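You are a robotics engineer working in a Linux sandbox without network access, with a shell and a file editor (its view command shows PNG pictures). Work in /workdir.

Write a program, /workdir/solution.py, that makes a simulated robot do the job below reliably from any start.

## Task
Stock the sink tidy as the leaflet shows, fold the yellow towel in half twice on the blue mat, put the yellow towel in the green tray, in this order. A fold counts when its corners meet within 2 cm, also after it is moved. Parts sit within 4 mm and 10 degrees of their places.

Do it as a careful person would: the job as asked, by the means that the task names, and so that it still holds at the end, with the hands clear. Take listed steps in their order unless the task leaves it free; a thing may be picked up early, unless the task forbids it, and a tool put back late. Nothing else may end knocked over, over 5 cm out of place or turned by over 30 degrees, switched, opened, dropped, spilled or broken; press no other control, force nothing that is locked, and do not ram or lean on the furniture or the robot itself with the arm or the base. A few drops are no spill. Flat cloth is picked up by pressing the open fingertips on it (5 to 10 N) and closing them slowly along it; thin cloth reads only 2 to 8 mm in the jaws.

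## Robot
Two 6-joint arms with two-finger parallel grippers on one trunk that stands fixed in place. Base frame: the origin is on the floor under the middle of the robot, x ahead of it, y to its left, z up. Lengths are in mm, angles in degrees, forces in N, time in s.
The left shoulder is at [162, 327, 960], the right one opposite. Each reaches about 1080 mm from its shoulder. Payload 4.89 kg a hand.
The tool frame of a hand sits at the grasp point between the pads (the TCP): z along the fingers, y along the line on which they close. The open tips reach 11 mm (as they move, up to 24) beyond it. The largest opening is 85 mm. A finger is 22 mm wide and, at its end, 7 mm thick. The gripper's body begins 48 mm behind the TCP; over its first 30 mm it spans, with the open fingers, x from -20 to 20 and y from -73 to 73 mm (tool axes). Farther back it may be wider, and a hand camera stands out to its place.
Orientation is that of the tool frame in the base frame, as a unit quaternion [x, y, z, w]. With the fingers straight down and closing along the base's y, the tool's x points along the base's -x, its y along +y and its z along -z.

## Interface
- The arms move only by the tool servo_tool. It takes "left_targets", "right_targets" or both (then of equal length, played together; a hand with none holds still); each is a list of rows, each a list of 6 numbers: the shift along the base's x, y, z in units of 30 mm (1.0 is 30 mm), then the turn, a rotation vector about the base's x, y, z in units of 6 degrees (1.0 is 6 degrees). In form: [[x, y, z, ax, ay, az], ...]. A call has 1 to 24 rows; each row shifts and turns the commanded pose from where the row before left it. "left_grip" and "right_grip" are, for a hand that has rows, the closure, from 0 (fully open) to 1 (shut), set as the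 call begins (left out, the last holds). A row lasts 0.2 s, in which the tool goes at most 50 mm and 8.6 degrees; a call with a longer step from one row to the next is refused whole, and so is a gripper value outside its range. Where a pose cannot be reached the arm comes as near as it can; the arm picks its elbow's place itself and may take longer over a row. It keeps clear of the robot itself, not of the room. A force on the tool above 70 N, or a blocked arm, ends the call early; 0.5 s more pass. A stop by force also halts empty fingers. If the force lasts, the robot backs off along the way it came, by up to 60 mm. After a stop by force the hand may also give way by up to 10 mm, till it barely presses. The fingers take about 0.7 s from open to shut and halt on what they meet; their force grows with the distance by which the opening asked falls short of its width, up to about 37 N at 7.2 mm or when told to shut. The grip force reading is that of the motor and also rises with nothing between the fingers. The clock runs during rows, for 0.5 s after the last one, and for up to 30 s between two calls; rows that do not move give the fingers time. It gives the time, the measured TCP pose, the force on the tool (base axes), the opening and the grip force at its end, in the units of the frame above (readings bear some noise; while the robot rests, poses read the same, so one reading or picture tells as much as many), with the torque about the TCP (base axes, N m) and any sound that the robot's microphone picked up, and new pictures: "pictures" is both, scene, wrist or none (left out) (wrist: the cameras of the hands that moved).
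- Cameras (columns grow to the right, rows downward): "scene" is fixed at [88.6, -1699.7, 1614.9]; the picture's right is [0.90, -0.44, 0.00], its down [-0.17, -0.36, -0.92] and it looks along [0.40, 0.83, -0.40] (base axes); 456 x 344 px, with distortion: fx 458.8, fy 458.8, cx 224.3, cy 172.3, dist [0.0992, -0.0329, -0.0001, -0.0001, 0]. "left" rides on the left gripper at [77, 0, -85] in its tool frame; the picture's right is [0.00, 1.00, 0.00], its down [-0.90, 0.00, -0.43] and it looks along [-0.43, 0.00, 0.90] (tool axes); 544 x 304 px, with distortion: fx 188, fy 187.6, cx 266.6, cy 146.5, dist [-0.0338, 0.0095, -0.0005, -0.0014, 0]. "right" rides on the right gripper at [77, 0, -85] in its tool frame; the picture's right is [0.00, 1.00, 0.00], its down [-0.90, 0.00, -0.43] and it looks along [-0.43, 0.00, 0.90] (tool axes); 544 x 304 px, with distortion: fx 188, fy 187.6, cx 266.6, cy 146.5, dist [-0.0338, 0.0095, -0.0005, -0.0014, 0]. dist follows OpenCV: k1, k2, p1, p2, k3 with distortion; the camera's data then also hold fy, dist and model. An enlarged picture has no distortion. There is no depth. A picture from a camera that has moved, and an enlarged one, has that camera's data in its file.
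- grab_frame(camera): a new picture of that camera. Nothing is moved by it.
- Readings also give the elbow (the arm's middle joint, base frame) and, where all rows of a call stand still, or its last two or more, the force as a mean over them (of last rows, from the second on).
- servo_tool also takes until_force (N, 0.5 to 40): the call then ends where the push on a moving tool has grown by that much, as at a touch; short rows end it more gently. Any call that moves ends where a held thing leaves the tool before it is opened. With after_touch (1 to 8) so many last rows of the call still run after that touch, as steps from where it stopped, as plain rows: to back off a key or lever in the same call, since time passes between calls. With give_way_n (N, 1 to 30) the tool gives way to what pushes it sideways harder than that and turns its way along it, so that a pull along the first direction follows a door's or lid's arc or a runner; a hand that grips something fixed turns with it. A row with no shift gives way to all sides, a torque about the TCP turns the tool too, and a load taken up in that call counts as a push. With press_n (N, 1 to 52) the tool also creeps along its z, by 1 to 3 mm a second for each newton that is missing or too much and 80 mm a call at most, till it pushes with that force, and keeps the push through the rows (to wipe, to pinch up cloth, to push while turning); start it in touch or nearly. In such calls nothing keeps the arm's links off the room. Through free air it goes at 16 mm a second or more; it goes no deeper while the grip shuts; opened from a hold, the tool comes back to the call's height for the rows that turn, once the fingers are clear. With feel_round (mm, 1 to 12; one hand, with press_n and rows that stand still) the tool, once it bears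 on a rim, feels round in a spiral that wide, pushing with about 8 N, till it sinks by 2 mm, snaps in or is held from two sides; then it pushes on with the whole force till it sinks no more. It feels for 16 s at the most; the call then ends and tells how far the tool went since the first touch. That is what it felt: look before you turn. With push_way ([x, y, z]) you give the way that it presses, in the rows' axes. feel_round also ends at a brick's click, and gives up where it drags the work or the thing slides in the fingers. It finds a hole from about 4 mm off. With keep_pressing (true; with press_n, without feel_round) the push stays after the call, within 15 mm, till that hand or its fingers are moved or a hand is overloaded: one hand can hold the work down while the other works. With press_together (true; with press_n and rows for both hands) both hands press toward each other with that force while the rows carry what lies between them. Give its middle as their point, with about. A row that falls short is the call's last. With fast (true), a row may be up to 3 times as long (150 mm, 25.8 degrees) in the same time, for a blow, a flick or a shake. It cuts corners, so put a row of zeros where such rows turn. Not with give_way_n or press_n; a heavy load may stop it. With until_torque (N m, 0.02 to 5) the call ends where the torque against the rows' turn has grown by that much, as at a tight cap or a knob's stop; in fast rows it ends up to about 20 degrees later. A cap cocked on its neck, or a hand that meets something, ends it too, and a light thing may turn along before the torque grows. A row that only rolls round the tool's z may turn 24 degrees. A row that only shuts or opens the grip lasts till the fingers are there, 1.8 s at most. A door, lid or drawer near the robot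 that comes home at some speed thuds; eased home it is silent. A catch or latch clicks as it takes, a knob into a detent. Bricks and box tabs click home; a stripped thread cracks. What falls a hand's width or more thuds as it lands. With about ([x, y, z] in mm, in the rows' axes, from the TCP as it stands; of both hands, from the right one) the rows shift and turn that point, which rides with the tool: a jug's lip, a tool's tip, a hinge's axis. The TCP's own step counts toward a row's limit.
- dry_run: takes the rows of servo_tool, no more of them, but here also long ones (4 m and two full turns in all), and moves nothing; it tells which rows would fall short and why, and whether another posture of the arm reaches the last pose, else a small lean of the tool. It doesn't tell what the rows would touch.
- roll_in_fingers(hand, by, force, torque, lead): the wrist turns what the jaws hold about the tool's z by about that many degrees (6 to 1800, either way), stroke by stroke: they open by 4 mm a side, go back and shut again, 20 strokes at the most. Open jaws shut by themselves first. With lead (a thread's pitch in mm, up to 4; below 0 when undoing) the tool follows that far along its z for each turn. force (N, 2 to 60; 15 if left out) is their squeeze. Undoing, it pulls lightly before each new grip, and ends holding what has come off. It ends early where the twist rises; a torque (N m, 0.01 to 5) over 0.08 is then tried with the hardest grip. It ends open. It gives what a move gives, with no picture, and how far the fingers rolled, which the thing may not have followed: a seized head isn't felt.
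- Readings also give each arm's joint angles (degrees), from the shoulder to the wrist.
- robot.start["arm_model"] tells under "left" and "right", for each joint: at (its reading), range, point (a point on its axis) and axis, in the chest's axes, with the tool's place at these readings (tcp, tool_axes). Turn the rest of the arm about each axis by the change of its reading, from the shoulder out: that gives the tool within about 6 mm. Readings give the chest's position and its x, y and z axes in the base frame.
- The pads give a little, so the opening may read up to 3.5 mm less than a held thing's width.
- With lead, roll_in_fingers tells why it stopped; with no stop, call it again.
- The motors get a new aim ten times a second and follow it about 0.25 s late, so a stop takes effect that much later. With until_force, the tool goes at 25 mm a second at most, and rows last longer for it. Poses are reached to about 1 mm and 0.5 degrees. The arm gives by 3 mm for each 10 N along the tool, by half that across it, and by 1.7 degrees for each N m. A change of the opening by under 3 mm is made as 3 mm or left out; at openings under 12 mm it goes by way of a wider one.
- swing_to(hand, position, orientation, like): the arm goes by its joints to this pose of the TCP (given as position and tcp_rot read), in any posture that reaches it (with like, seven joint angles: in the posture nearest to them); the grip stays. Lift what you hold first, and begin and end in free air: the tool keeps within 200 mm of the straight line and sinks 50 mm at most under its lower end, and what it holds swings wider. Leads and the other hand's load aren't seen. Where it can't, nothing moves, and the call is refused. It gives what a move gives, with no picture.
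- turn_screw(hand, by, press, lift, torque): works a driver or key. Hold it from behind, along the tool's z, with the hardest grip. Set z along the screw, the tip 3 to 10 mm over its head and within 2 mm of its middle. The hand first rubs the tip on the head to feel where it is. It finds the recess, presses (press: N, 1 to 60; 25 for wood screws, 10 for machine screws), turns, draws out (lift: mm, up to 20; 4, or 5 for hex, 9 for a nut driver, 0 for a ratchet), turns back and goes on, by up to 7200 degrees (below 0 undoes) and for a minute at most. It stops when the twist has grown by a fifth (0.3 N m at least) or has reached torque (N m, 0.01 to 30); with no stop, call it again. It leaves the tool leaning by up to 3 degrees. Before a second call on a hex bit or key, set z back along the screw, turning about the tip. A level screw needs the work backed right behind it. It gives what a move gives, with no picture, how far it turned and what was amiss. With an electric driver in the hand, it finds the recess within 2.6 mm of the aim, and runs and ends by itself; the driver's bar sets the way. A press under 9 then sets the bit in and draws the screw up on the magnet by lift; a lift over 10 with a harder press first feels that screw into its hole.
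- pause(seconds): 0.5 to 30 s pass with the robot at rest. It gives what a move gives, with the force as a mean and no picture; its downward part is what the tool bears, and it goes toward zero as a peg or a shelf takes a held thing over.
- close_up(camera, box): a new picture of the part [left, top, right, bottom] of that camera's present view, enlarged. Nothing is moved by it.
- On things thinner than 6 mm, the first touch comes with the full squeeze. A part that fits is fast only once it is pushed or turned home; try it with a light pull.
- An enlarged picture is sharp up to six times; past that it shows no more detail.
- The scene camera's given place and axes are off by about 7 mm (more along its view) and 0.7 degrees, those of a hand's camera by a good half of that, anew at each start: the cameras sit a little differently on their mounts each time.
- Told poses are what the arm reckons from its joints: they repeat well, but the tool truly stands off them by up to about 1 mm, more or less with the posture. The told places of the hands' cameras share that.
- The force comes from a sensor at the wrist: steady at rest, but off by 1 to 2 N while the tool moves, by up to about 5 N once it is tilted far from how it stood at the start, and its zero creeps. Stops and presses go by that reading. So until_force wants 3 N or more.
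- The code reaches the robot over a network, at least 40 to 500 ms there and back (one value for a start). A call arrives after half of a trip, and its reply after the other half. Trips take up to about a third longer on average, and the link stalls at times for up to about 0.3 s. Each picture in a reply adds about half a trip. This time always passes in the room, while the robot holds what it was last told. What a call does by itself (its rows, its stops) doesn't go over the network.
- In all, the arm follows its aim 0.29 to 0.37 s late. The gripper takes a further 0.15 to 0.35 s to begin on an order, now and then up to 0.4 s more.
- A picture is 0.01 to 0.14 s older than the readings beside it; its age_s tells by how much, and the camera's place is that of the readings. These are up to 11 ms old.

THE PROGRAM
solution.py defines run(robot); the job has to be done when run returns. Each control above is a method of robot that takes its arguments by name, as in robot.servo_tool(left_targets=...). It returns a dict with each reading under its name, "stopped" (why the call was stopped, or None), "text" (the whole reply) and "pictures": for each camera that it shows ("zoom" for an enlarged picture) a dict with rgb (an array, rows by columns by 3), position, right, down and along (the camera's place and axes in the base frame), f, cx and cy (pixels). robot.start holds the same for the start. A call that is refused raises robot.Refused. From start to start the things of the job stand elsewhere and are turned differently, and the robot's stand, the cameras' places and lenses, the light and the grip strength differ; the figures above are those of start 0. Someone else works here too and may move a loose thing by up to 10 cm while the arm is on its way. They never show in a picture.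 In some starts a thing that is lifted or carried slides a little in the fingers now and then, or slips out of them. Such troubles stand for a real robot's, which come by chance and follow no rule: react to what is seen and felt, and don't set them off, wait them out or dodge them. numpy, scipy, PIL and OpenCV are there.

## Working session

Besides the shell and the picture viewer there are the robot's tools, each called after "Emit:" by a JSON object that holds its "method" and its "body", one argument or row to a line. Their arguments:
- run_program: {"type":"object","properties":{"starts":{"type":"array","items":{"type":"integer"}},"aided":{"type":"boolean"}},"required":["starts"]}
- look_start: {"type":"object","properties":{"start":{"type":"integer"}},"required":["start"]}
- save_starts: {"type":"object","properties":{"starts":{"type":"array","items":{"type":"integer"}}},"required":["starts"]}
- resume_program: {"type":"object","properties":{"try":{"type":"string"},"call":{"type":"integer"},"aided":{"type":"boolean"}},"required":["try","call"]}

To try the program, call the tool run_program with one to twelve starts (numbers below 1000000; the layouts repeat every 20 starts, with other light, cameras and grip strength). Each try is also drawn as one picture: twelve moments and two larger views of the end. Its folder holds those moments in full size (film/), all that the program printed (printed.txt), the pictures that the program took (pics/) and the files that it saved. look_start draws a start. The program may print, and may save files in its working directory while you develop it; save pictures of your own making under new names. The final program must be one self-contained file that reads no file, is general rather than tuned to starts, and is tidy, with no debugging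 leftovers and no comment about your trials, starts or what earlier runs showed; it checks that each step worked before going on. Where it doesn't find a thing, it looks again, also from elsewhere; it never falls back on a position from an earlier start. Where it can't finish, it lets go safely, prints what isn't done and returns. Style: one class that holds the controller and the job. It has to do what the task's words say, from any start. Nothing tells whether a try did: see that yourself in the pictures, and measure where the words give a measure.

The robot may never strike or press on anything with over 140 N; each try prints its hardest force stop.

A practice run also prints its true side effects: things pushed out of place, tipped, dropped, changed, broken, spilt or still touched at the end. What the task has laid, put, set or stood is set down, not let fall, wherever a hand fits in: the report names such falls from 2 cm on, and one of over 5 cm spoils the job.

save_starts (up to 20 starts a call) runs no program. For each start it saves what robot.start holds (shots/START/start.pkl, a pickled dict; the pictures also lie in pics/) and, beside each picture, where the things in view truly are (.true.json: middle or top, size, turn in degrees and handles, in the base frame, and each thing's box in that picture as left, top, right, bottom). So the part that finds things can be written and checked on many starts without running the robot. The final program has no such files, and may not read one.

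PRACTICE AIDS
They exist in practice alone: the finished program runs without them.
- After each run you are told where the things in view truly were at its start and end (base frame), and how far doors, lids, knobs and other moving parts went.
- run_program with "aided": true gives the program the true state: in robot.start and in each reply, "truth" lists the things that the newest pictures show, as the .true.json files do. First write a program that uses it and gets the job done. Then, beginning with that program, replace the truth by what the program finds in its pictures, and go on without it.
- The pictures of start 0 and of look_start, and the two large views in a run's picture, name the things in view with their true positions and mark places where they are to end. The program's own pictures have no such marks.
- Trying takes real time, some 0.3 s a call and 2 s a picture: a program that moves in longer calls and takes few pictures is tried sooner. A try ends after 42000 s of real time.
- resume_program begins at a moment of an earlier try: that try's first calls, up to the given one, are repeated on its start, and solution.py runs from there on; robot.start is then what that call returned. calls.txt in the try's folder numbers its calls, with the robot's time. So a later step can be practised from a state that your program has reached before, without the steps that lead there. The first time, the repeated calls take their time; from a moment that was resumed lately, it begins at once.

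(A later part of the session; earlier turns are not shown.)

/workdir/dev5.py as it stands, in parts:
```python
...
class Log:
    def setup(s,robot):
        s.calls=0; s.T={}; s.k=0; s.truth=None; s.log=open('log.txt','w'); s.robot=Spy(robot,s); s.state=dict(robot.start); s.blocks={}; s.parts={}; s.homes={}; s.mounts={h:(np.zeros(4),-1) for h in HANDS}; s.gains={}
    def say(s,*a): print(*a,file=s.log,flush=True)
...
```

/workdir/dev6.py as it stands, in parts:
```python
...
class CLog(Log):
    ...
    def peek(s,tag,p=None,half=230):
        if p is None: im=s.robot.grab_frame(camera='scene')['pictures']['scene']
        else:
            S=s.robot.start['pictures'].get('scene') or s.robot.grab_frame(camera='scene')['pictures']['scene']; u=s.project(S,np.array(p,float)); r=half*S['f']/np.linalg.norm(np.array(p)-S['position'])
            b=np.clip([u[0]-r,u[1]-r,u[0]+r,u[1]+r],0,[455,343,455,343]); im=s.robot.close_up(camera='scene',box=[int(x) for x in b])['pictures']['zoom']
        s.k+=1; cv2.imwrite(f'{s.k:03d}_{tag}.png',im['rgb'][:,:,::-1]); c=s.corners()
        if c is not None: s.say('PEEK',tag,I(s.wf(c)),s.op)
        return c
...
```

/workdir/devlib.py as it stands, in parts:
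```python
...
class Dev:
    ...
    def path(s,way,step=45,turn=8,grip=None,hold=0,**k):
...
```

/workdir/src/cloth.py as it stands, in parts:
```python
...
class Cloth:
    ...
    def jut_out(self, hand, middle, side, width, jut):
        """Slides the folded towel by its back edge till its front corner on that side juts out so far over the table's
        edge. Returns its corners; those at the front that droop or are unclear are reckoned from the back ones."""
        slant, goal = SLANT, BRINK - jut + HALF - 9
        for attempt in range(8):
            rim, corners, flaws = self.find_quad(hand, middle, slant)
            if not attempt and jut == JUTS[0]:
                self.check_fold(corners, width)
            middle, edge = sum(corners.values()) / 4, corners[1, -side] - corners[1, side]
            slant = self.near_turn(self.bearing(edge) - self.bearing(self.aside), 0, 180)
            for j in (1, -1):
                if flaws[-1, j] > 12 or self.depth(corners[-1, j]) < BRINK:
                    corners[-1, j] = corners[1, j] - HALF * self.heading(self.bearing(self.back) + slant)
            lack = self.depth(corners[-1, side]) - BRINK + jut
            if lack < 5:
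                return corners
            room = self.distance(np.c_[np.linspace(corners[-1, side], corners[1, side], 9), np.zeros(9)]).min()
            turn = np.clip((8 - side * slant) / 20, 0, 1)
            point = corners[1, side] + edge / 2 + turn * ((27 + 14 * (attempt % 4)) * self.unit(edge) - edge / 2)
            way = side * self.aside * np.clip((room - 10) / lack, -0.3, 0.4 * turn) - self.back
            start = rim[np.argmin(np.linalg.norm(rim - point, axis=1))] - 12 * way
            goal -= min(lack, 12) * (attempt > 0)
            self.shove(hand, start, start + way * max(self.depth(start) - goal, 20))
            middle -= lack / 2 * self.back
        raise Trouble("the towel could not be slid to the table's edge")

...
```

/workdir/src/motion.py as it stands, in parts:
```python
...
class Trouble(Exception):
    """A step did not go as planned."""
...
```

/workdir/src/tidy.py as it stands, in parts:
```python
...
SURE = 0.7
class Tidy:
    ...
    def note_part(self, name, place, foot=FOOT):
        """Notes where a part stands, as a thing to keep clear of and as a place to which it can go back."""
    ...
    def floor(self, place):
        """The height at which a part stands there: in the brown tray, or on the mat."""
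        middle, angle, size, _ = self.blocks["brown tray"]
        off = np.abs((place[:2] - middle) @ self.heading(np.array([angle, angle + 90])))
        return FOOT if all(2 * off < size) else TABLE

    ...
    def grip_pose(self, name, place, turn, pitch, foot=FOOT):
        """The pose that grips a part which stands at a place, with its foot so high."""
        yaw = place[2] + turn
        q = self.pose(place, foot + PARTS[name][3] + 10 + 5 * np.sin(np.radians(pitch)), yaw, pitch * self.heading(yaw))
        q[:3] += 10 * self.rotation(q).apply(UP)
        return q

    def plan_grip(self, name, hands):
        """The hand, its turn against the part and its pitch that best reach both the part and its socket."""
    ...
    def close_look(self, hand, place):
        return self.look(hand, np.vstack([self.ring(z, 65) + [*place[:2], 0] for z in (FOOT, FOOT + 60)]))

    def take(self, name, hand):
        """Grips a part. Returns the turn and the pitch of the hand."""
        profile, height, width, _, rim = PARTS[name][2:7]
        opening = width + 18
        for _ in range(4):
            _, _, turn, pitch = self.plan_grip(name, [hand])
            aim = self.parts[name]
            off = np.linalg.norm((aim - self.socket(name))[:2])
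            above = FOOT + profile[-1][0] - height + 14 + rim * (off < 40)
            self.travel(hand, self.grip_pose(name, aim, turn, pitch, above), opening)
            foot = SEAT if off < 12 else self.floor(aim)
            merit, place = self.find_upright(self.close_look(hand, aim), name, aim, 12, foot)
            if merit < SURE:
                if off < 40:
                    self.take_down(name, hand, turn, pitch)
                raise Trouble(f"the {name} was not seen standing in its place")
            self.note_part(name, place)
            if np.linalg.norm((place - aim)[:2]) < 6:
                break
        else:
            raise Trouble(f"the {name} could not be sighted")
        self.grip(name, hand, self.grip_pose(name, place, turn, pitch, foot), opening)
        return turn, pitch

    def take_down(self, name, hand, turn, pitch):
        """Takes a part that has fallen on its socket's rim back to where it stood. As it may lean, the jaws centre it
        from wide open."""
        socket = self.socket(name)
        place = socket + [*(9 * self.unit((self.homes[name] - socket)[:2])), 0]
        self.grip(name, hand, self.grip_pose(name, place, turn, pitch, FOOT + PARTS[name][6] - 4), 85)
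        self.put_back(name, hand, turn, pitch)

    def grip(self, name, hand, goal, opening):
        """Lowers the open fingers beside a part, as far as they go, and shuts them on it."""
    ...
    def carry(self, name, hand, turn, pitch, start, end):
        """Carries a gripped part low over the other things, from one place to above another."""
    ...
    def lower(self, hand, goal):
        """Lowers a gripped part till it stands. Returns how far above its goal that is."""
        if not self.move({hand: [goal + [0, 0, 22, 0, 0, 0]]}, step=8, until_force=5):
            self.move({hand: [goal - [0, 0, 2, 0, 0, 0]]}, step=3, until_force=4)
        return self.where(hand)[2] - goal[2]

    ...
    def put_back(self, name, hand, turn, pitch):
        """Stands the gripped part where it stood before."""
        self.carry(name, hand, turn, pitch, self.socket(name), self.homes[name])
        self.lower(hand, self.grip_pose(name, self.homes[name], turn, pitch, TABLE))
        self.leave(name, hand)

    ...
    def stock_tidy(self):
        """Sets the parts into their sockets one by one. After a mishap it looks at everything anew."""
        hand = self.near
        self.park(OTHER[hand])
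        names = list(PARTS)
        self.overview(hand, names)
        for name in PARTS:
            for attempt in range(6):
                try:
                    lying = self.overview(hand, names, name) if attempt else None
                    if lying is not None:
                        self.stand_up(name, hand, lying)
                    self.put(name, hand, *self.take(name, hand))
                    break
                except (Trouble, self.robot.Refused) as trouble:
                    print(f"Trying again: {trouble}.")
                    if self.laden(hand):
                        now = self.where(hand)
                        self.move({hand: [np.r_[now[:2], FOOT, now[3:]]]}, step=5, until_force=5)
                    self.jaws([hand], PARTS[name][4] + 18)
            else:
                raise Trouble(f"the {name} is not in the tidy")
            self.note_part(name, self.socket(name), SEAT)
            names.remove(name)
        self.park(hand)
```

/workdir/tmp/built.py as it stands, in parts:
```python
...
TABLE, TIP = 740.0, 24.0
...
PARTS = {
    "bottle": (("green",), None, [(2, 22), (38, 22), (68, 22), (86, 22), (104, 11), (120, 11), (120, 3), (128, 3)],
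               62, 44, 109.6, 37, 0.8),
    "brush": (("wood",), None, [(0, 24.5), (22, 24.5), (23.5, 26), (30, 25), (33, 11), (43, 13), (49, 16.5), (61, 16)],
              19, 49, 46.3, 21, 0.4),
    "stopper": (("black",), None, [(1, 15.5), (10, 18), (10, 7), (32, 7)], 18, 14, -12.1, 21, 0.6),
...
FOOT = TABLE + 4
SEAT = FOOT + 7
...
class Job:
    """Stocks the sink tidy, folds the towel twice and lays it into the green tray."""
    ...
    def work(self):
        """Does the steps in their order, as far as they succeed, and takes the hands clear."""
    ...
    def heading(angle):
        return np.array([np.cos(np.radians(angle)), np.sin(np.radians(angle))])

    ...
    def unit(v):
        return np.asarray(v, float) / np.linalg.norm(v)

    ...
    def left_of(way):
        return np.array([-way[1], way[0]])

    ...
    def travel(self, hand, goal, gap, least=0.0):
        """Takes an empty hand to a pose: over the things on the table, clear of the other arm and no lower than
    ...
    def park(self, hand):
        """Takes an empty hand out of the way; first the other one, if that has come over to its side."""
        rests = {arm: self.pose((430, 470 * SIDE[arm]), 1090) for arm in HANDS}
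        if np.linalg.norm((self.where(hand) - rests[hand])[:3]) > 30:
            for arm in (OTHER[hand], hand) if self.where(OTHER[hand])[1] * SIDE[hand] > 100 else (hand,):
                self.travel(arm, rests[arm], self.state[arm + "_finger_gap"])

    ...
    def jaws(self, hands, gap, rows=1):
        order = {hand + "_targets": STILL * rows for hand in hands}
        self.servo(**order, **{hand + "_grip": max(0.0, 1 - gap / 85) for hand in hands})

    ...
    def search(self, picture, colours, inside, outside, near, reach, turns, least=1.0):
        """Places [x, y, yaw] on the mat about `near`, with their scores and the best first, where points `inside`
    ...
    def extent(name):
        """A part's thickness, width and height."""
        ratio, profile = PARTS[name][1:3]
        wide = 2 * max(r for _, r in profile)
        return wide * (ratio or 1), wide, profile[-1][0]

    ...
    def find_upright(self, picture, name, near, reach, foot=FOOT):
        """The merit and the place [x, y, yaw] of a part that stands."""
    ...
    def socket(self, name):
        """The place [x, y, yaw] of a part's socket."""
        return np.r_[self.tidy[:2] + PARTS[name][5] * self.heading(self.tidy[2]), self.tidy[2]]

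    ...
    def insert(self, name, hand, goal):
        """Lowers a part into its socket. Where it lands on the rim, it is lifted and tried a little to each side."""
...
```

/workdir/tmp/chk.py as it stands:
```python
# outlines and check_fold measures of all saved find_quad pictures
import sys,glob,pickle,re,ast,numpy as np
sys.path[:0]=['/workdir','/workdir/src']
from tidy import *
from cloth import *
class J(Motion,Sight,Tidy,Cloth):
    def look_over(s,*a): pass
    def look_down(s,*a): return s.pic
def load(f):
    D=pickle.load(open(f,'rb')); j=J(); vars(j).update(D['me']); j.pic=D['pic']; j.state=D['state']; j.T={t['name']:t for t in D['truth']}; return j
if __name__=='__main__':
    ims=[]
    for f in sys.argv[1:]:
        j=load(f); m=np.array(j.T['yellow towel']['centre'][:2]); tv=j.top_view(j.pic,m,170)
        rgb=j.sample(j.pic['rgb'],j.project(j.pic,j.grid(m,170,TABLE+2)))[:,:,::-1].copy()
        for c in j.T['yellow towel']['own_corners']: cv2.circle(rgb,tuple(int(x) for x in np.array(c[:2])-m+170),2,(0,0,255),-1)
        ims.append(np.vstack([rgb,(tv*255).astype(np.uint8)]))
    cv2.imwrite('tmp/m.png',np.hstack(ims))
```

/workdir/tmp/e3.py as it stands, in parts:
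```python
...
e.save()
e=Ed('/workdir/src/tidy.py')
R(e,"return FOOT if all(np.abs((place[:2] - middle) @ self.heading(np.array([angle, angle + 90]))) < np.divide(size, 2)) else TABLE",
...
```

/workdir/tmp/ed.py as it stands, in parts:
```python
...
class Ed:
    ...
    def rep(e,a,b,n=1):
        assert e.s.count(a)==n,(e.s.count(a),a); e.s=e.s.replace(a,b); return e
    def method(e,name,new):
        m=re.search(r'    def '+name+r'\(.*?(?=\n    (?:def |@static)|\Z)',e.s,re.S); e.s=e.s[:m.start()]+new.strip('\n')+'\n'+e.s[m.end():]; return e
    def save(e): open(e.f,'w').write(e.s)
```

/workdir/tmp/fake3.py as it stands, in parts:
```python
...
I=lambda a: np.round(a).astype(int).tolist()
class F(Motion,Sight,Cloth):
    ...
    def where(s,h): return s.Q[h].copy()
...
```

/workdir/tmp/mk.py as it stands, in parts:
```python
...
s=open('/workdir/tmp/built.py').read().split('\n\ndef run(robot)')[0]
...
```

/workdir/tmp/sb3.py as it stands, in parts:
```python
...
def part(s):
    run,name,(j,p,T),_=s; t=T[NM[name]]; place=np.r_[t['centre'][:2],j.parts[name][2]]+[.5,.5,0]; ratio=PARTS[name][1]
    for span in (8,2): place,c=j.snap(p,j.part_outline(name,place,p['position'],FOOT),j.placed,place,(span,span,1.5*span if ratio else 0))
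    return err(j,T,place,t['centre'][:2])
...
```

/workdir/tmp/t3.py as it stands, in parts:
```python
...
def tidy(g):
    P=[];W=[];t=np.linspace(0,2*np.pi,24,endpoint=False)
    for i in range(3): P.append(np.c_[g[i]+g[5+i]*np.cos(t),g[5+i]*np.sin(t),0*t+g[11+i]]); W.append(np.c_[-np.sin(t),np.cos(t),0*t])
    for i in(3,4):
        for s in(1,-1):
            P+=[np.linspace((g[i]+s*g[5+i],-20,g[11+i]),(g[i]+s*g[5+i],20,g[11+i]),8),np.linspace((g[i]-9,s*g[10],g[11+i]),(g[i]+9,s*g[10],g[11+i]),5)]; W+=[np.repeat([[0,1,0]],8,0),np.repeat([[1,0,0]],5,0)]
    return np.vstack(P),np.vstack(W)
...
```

View /workdir/tmp/m.png

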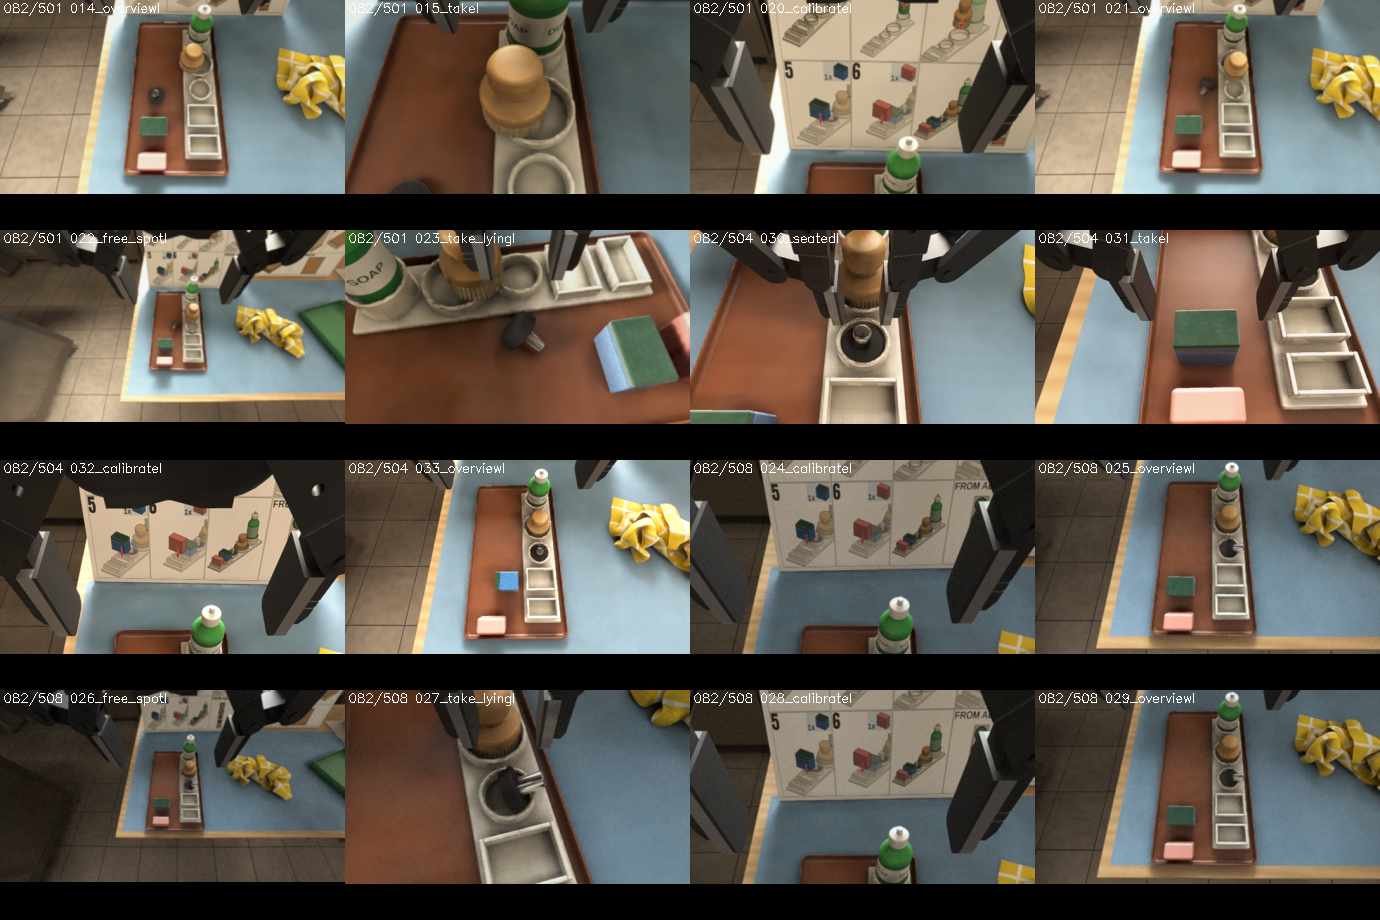

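```bash
cd /workdir; ls -l --time-style=full-iso runs/082_start503/ | awk '{print $7,$9}' | sort | sed -n '2p;$p'; cat > tmp/feet.py <<'E'
import sys,glob,time; sys.path.insert(0,'/workdir/tmp')
from chk import *
NM=dict(zip(PARTS,('small dish soap bottle','wooden palm brush','black sink stopper','blue scouring block','pink soap bar')))
for pat in sys.argv[1:]:
  for f in sorted(glob.glob('/workdir/runs/'+pat)):
    j=load(f); L=open(f.rsplit('/',1)[0]+'/log.txt').read(); tag=f.split('/')[-1][:-4]
    m=re.search(r'pic '+tag+r' call \d+\n\s+part (\w+)',L)
    if not m: continue
    name=m[1]; t=j.T.get(NM[name])
    if not t: continue
    c=np.array(t['centre'][:2]); off=np.linalg.norm(c-j.socket(name)[:2])
    if off>45: continue
    aim=j.socket(name) if 'seated' in f else j.parts[name]
    out=[]
    for foot in (SEAT,FOOT+PARTS[name][6]):
        mm,p=j.find_upright(j.pic,name,aim,24,foot); out.append((round(float(mm),2),int(np.linalg.norm(p[:2]-c))))
    print(f[-26:-4],name,'off',int(off),'tilt',t.get('tilt'),'foot',t.get('foot_top_z',[0])[0],out,'RIM' if out[1][0]>out[0][0] else '', round(out[0][0]-out[1][0],2))
E
timeout 500 python3 tmp/feet.py '082_start50[0-9]/*take[lr].pkl' '082_start50[0-9]/*seated*.pkl' | cut -c1-130
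```

```text
00:00:00.000000000 calls.txt
08:15:52.743118813 film
082_start500/015_takel brush off 28 tilt 0 foot 765.0 [(0.95, 9), (1.32, 0)] RIM -0.37
082_start500/038_takel block off 6 tilt 28 foot 751.0 [(1.09, 16), (0.87, 4)]  0.22
082_start500/039_takel block off 6 tilt 28 foot 751.0 [(1.12, 16), (0.97, 7)]  0.15
082_start500/055_takel soap off 24 tilt 0 foot 765.0 [(1.74, 12), (1.57, 1)]  0.17
082_start500/056_takel soap off 24 tilt 0 foot 765.0 [(1.63, 9), (1.45, 1)]  0.18
082_start501/015_takel brush off 18 tilt 0 foot 765.0 [(1.01, 9), (1.26, 0)] RIM -0.25
082_start501/016_takel brush off 18 tilt 0 foot 765.0 [(0.99, 9), (1.24, 1)] RIM -0.25
082_start502/023_takel brush off 10 tilt 8 foot 761.0 [(0.96, 20), (1.14, 0)] RIM -0.18
082_start502/024_takel brush off 10 tilt 8 foot 761.0 [(1.03, 6), (1.13, 1)] RIM -0.1
082_start502/025_takel brush off 10 tilt 8 foot 761.0 [(0.95, 4), (1.17, 0)] RIM -0.22
082_start502/026_takel brush off 10 tilt 8 foot 761.0 [(0.94, 12), (1.04, 16)] RIM -0.1
082_start502/033_takel brush off 15 tilt 0 foot 765.0 [(1.0, 8), (1.26, 1)] RIM -0.26
082_start502/034_takel brush off 15 tilt 0 foot 765.0 [(0.92, 25), (1.24, 1)] RIM -0.32
082_start502/040_takel stopper off 16 tilt 0 foot 765.0 [(1.27, 4), (1.56, 0)] RIM -0.29
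082_start503/015_taker brush off 28 tilt 0 foot 765.0 [(1.03, 10), (1.25, 0)] RIM -0.22
082_start503/016_taker brush off 28 tilt 0 foot 765.0 [(0.94, 23), (1.23, 0)] RIM -0.29
082_start503/017_taker brush off 28 tilt 0 foot 765.0 [(0.94, 11), (1.12, 0)] RIM -0.18
082_start503/018_taker brush off 28 tilt 0 foot 765.0 [(0.97, 24), (1.23, 0)] RIM -0.26
082_start503/021_taker brush off 28 tilt 0 foot 765.0 [(0.99, 10), (1.26, 0)] RIM -0.27
082_start503/042_taker block off 19 tilt 0 foot 765.0 [(1.54, 9), (1.36, 0)]  0.18
082_start503/043_taker block off 19 tilt 0 foot 765.0 [(1.55, 7), (1.39, 0)]  0.16
082_start503/056_taker soap off 26 tilt 0 foot 765.0 [(1.38, 12), (1.36, 0)]  0.02
082_start503/057_taker soap off 26 tilt 0 foot 765.0 [(1.52, 9), (1.45, 0)]  0.07
082_start504/028_takel stopper off 21 tilt 0 foot 765.0 [(1.25, 7), (1.6, 1)] RIM -0.35
082_start507/015_takel brush off 7 tilt 23 foot 750.0 [(1.06, 8), (1.27, 10)] RIM -0.21
082_start507/016_takel brush off 7 tilt 23 foot 750.0 [(1.07, 10), (1.22, 10)] RIM -0.15
082_start507/017_takel brush off 7 tilt 23 foot 750.0 [(1.07, 8), (1.27, 9)] RIM -0.2
082_start507/020_takel brush off 1 tilt 0 foot 751.0 [(1.47, 3), (1.46, 3)]  0.01
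082_start507/021_takel brush off 1 tilt 0 foot 751.0 [(1.49, 4), (1.45, 6)]  0.04
082_start508/015_takel brush off 26 tilt 0 foot 765.0 [(1.06, 10), (1.27, 0)] RIM -0.21
082_start509/018_takel brush off 19 tilt 0 foot 765.0 [(0.85, 6), (1.08, 1)] RIM -0.23
082_start509/019_takel brush off 19 tilt 0 foot 765.0 [(0.92, 3), (1.16, 1)] RIM -0.24
2_start500/011_seatedl bottle off 2 tilt 0 foot 751.0 [(0.91, 1), (0.6, 24)]  0.31
2_start500/017_seatedl brush off 14 tilt 0 foot 765.0 [(0.99, 11), (1.25, 0)] RIM -0.26
2_start500/028_seatedl stopper off 4 tilt 111 foot 740.0 [(1.32, 2), (1.42, 3)] RIM -0.1
2_start500/051_seatedl block off 0 tilt 0 foot 751.0 [(1.82, 1), (1.35, 2)]  0.47
2_start500/058_seatedl soap off 4 tilt 60 foot 753.0 [(1.55, 3), (1.42, 8)]  0.13
2_start500/072_seatedl soap off 0 tilt 0 foot 751.0 [(1.66, 4), (1.29, 2)]  0.37
2_start501/011_seatedl bottle off 0 tilt 0 foot 751.0 [(0.81, 4), (0.59, 1)]  0.22
2_start501/018_seatedl brush off 19 tilt 0 foot 765.0 [(1.05, 18), (1.15, 1)] RIM -0.1
2_start502/011_seatedl bottle off 2 tilt 0 foot 751.0 [(0.99, 1), (0.6, 0)]  0.39
2_start502/036_seatedl brush off 14 tilt 0 foot 765.0 [(0.96, 17), (1.23, 1)] RIM -0.27
2_start502/042_seatedl stopper off 2 tilt 42 foot 748.0 [(1.42, 3), (1.44, 7)] RIM -0.02
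2_start503/011_seatedr bottle off 0 tilt 0 foot 751.0 [(1.16, 1), (0.71, 12)]  0.45
2_start503/023_seatedr brush off 15 tilt 0 foot 765.0 [(0.97, 21), (1.14, 0)] RIM -0.17
2_start503/028_seatedr brush off 0 tilt 0 foot 751.0 [(1.48, 3), (1.43, 3)]  0.05
2_start503/038_seatedr stopper off 12 tilt 78 foot 747.0 [(1.26, 12), (1.39, 10)] RIM -0.13
2_start503/052_seatedr block off 1 tilt 0 foot 751.0 [(1.82, 0), (1.25, 2)]  0.57
2_start503/059_seatedr soap off 5 tilt 57 foot 753.0 [(1.48, 3), (1.21, 8)]  0.27
2_start503/071_seatedr soap off 0 tilt 0 foot 751.0 [(1.64, 4), (1.24, 3)]  0.4
2_start504/011_seatedl bottle off 2 tilt 0 foot 751.0 [(1.08, 2), (0.66, 21)]  0.42
2_start504/024_seatedl brush off 0 tilt 0 foot 751.0 [(1.44, 3), (1.44, 2)]  0.0
2_start504/030_seatedl stopper off 5 tilt 0 foot 751.0 [(1.64, 1), (1.58, 2)]  0.06
2_start507/011_seatedl bottle off 0 tilt 0 foot 751.0 [(1.13, 0), (0.72, 21)]  0.41
2_start507/023_seatedl brush off 5 tilt 0 foot 751.0 [(1.51, 5), (1.46, 4)]  0.05
2_start508/011_seatedl bottle off 1 tilt 0 foot 751.0 [(1.06, 0), (0.69, 16)]  0.37
2_start508/017_seatedl brush off 15 tilt 0 foot 765.0 [(0.91, 19), (1.06, 12)] RIM -0.15
2_start508/022_seatedl brush off 2 tilt 0 foot 751.0 [(1.42, 6), (1.36, 5)]  0.06
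2_start509/011_seatedl bottle off 1 tilt 0 foot 751.0 [(1.13, 1), (0.71, 17)]  0.42
2_start509/021_seatedl brush off 1 tilt 0 foot 751.0 [(1.34, 1), (1.36, 11)] RIM -0.02
```

```bash
cd /workdir; python3 - <<'E'
import sys; sys.path.insert(0,'tmp')
from ed import Ed
e=Ed('src/tidy.py')
e.method('take','''    def take(self, name, hand):
        """Grips a part. Returns the turn and the pitch of the hand."""
        profile, height, width = PARTS[name][2:5]
        opening = width + 18
        for _ in range(4):
            _, _, turn, pitch = self.plan_grip(name, [hand])
            aim = self.parts[name]
            self.travel(hand, self.grip_pose(name, aim, turn, pitch, FOOT + profile[-1][0] - height + 14), opening)
            merit, place = self.find_upright(self.close_look(hand, aim), name, aim, 12, self.floor(aim))
            if merit < SURE:
                raise Trouble(f"the {name} is no longer where it was")
            self.note_part(name, place)
            if np.linalg.norm((place - aim)[:2]) < 6:
                break
        else:
            raise Trouble(f"the {name} could not be sighted")
        self.grip(name, hand, self.grip_pose(name, place, turn, pitch, self.floor(aim)), opening)
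        return turn, pitch
''')
e.method('take_down','''    def take_down(self, name, hand, seen):
        """Takes a part that has fallen on or into its socket back to where it stood. It may lean, or be perched on the
        side that it came from: the jaws centre it from wide open."""
        socket, across = self.socket(name), self.heading(self.tidy[2] + 90)
        across *= np.sign((self.homes[name] - socket)[:2] @ across)
        self.parts[name] = socket + [*across * np.clip((seen - socket)[:2] @ across, 0, 20), 0]
        _, _, turn, pitch = self.plan_grip(name, [hand])
        goal = self.grip_pose(name, self.parts[name], turn, pitch, SEAT + 3)
        self.travel(hand, goal + [0, 0, self.extent(name)[2] - PARTS[name][3] + 34, 0, 0, 0], 85)
        self.grip(name, hand, goal, 85)
        self.put_back(name, hand, turn, pitch)
''')
e.rep("self.lower(hand, self.grip_pose(name, self.homes[name], turn, pitch, TABLE))","self.lower(hand, self.grip_pose(name, self.homes[name], turn, pitch, TABLE - 8))",1)
e.rep('''            for attempt in range(6):
                try:
                    lying = self.overview(hand, names, name) if attempt else None
                    if lying is not None:
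''','''            for attempt in range(8):
                try:
                    lying = self.overview(hand, names, name) if attempt else None
                    seen = self.parts[name] if lying is None else lying
                    if np.linalg.norm((seen - self.socket(name))[:2]) < 34:
                        self.take_down(name, hand, seen)
                        continue
                    if lying is not None:
''',1)
e.save()
E
python3 tmp/wrap.py src/tidy.py src/cloth.py; cat > tmp/trial.py <<'E'
class Dev(CLog,Job):
    def __init__(s,robot):
        Job.__init__(s,robot); s.setup(robot); s.v=int(abs(robot.start['left_position'][0]*10+robot.start['pictures']['scene']['position'][0]*10))
        s.rng=np.random.default_rng(s.v); s.todo=str(s.rng.choice(['brush','brush','block','soap']))
    def put(s,name,hand,turn,pitch):
        if name==s.todo:
            s.todo=None; off=s.rng.uniform(4,24); k=s.socket(name); end=k+[*(off*s.unit((s.homes[name]-k)[:2])),0]
            s.carry(name,hand,turn,pitch,s.parts[name],end); s.jaws([hand],PARTS[name][4]+18); raise RuntimeError(f'dropped {name} {off:.0f}')
        super().put(name,hand,turn,pitch)
    def overview(s,hand,names,fallen=None):
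        r=super().overview(hand,names,fallen)
        if fallen:
            t=s.T[NM[fallen]]; a=s.heading(s.tidy[2]); d=np.array(t['centre'][:2])-s.socket(fallen)[:2]
            print('  true',I([d@a,d@s.left_of(a)]),t.get('tilt'),t.get('foot_top_z',[0])[0],'lying' if r is not None else 'up',I([((s.parts[fallen] if r is None else r)-s.socket(fallen))[:2]@w for w in (a,s.left_of(a))]))
        return r
    def stock_tidy(s):
        try: super().stock_tidy()
        except Exception as e:
            s.say('FAIL',repr(e)[:80],traceback.format_exc()[-900:]); print('FAIL',repr(e)[:90]); s.park(s.near)
    def fold_towel(s):
        try: super().fold_towel()
        except Exception as e: s.say('FAIL',repr(e)[:80],traceback.format_exc()[-900:]); raise
    def land(s,poses,way,inset,lofty=None):
        super().land(poses,way,inset,lofty)
        if lofty: s.peek('landed',s.where(lofty)[:3]-[0,0,100],130)
def run(robot):
    (Dev if 'truth' in robot.start else Job)(robot).work()
E
python3 tmp/mk.py; sed -n '/def put(/,/def seated/p' src/tidy.py; grep -n "def \|layoff" dev6.py | cut -c1-150; timeout 400 python3 tmp/fake3.py 0 2>&1 | tail -8 | cut -c1-200
```

```text
    def put(self, name, hand, turn, pitch):
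        """Sets the gripped part into its socket, or back where it stood if that fails."""
        held = self.state[hand + "_finger_gap"]
        self.carry(name, hand, turn, pitch, self.parts[name], self.socket(name))
        if self.state[hand + "_finger_gap"] < held - 3 or self.state[hand + "_grasp_force"] < 2:
            raise Trouble(f"the {name} slipped out of the fingers")
        try:
            picture = self.close_look(hand, self.socket(name))
            foot = FOOT + self.lift(name, hand, turn, pitch)
            body = np.vstack([self.ring(foot + z, r + 2, PARTS[name][1]) for z, r in PARTS[name][2]])
            self.hide(picture, self.placed(body, self.socket(name))[0])
            self.see_socket(name, picture)
            self.insert(name, hand, self.grip_pose(name, self.socket(name), turn, pitch, SEAT))
        except Trouble:
            self.put_back(name, hand, turn, pitch)
            raise
        self.leave(name, hand)
        if not self.seated(name, hand):
            self.grip(name, hand, self.grip_pose(name, self.socket(name), turn, pitch, SEAT + 3), PARTS[name][4] + 18)
            self.put_back(name, hand, turn, pitch)
            raise Trouble(f"the {name} sat askew")

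    def seated(self, name, hand):
7:    def wf(s,p):
9:    def corners(s):
12:    def peek(s,tag,p=None,half=230):
20:    def intool(s,h,c):
22:    def find_corners(s,p,m,half):
28:    def servo(s,**o):
34:    def pinch(s,grips,stages):
36:    def held(s,c,hands): return [(h[0],int(i),s.intool(h,c[i])) for h in hands for i in range(4) if np.linalg.norm(c[i]-s.where(h)[:3])<45]
37:    def glide(s,poses,way,path,**k):
41:    def find_end(s,hand,near,way,side,reach):
47:    def find_tip(s,hand,near,way,reach=40,chord=22):
52:    def stretch(s,hand,shift):
56:    def find_outlines(s,hand,middle,reach,whole=False,**k):
62:    def lies_at(s,hand,spot):
64:    def find_tray(s,hand):
67:    def shot(s,tag,h):
71:    def scoop(s,hand,*a):
75:    def back_out(s,hand,*a):
77:    def lay_off(s):
78:        s.peek('layoff'); s.say('LAYOFF',traceback.format_exc()[-200:].replace('\n',' ')); return super().lay_off()
79:    def find_brink(s,p):
81:    def find_quad(s,*a,**k):
83:    def find_lane(s,*c):
85:    def sight_tail(s,tail,way):
0 lane [[760, -126], [760, -171]] free -3 t 200 [50, 64, 67] ([790, -529, 744, -46, 53, 22], 'way', -122, 'lean', 58, 'scoop', 12, 'low', 21)
```

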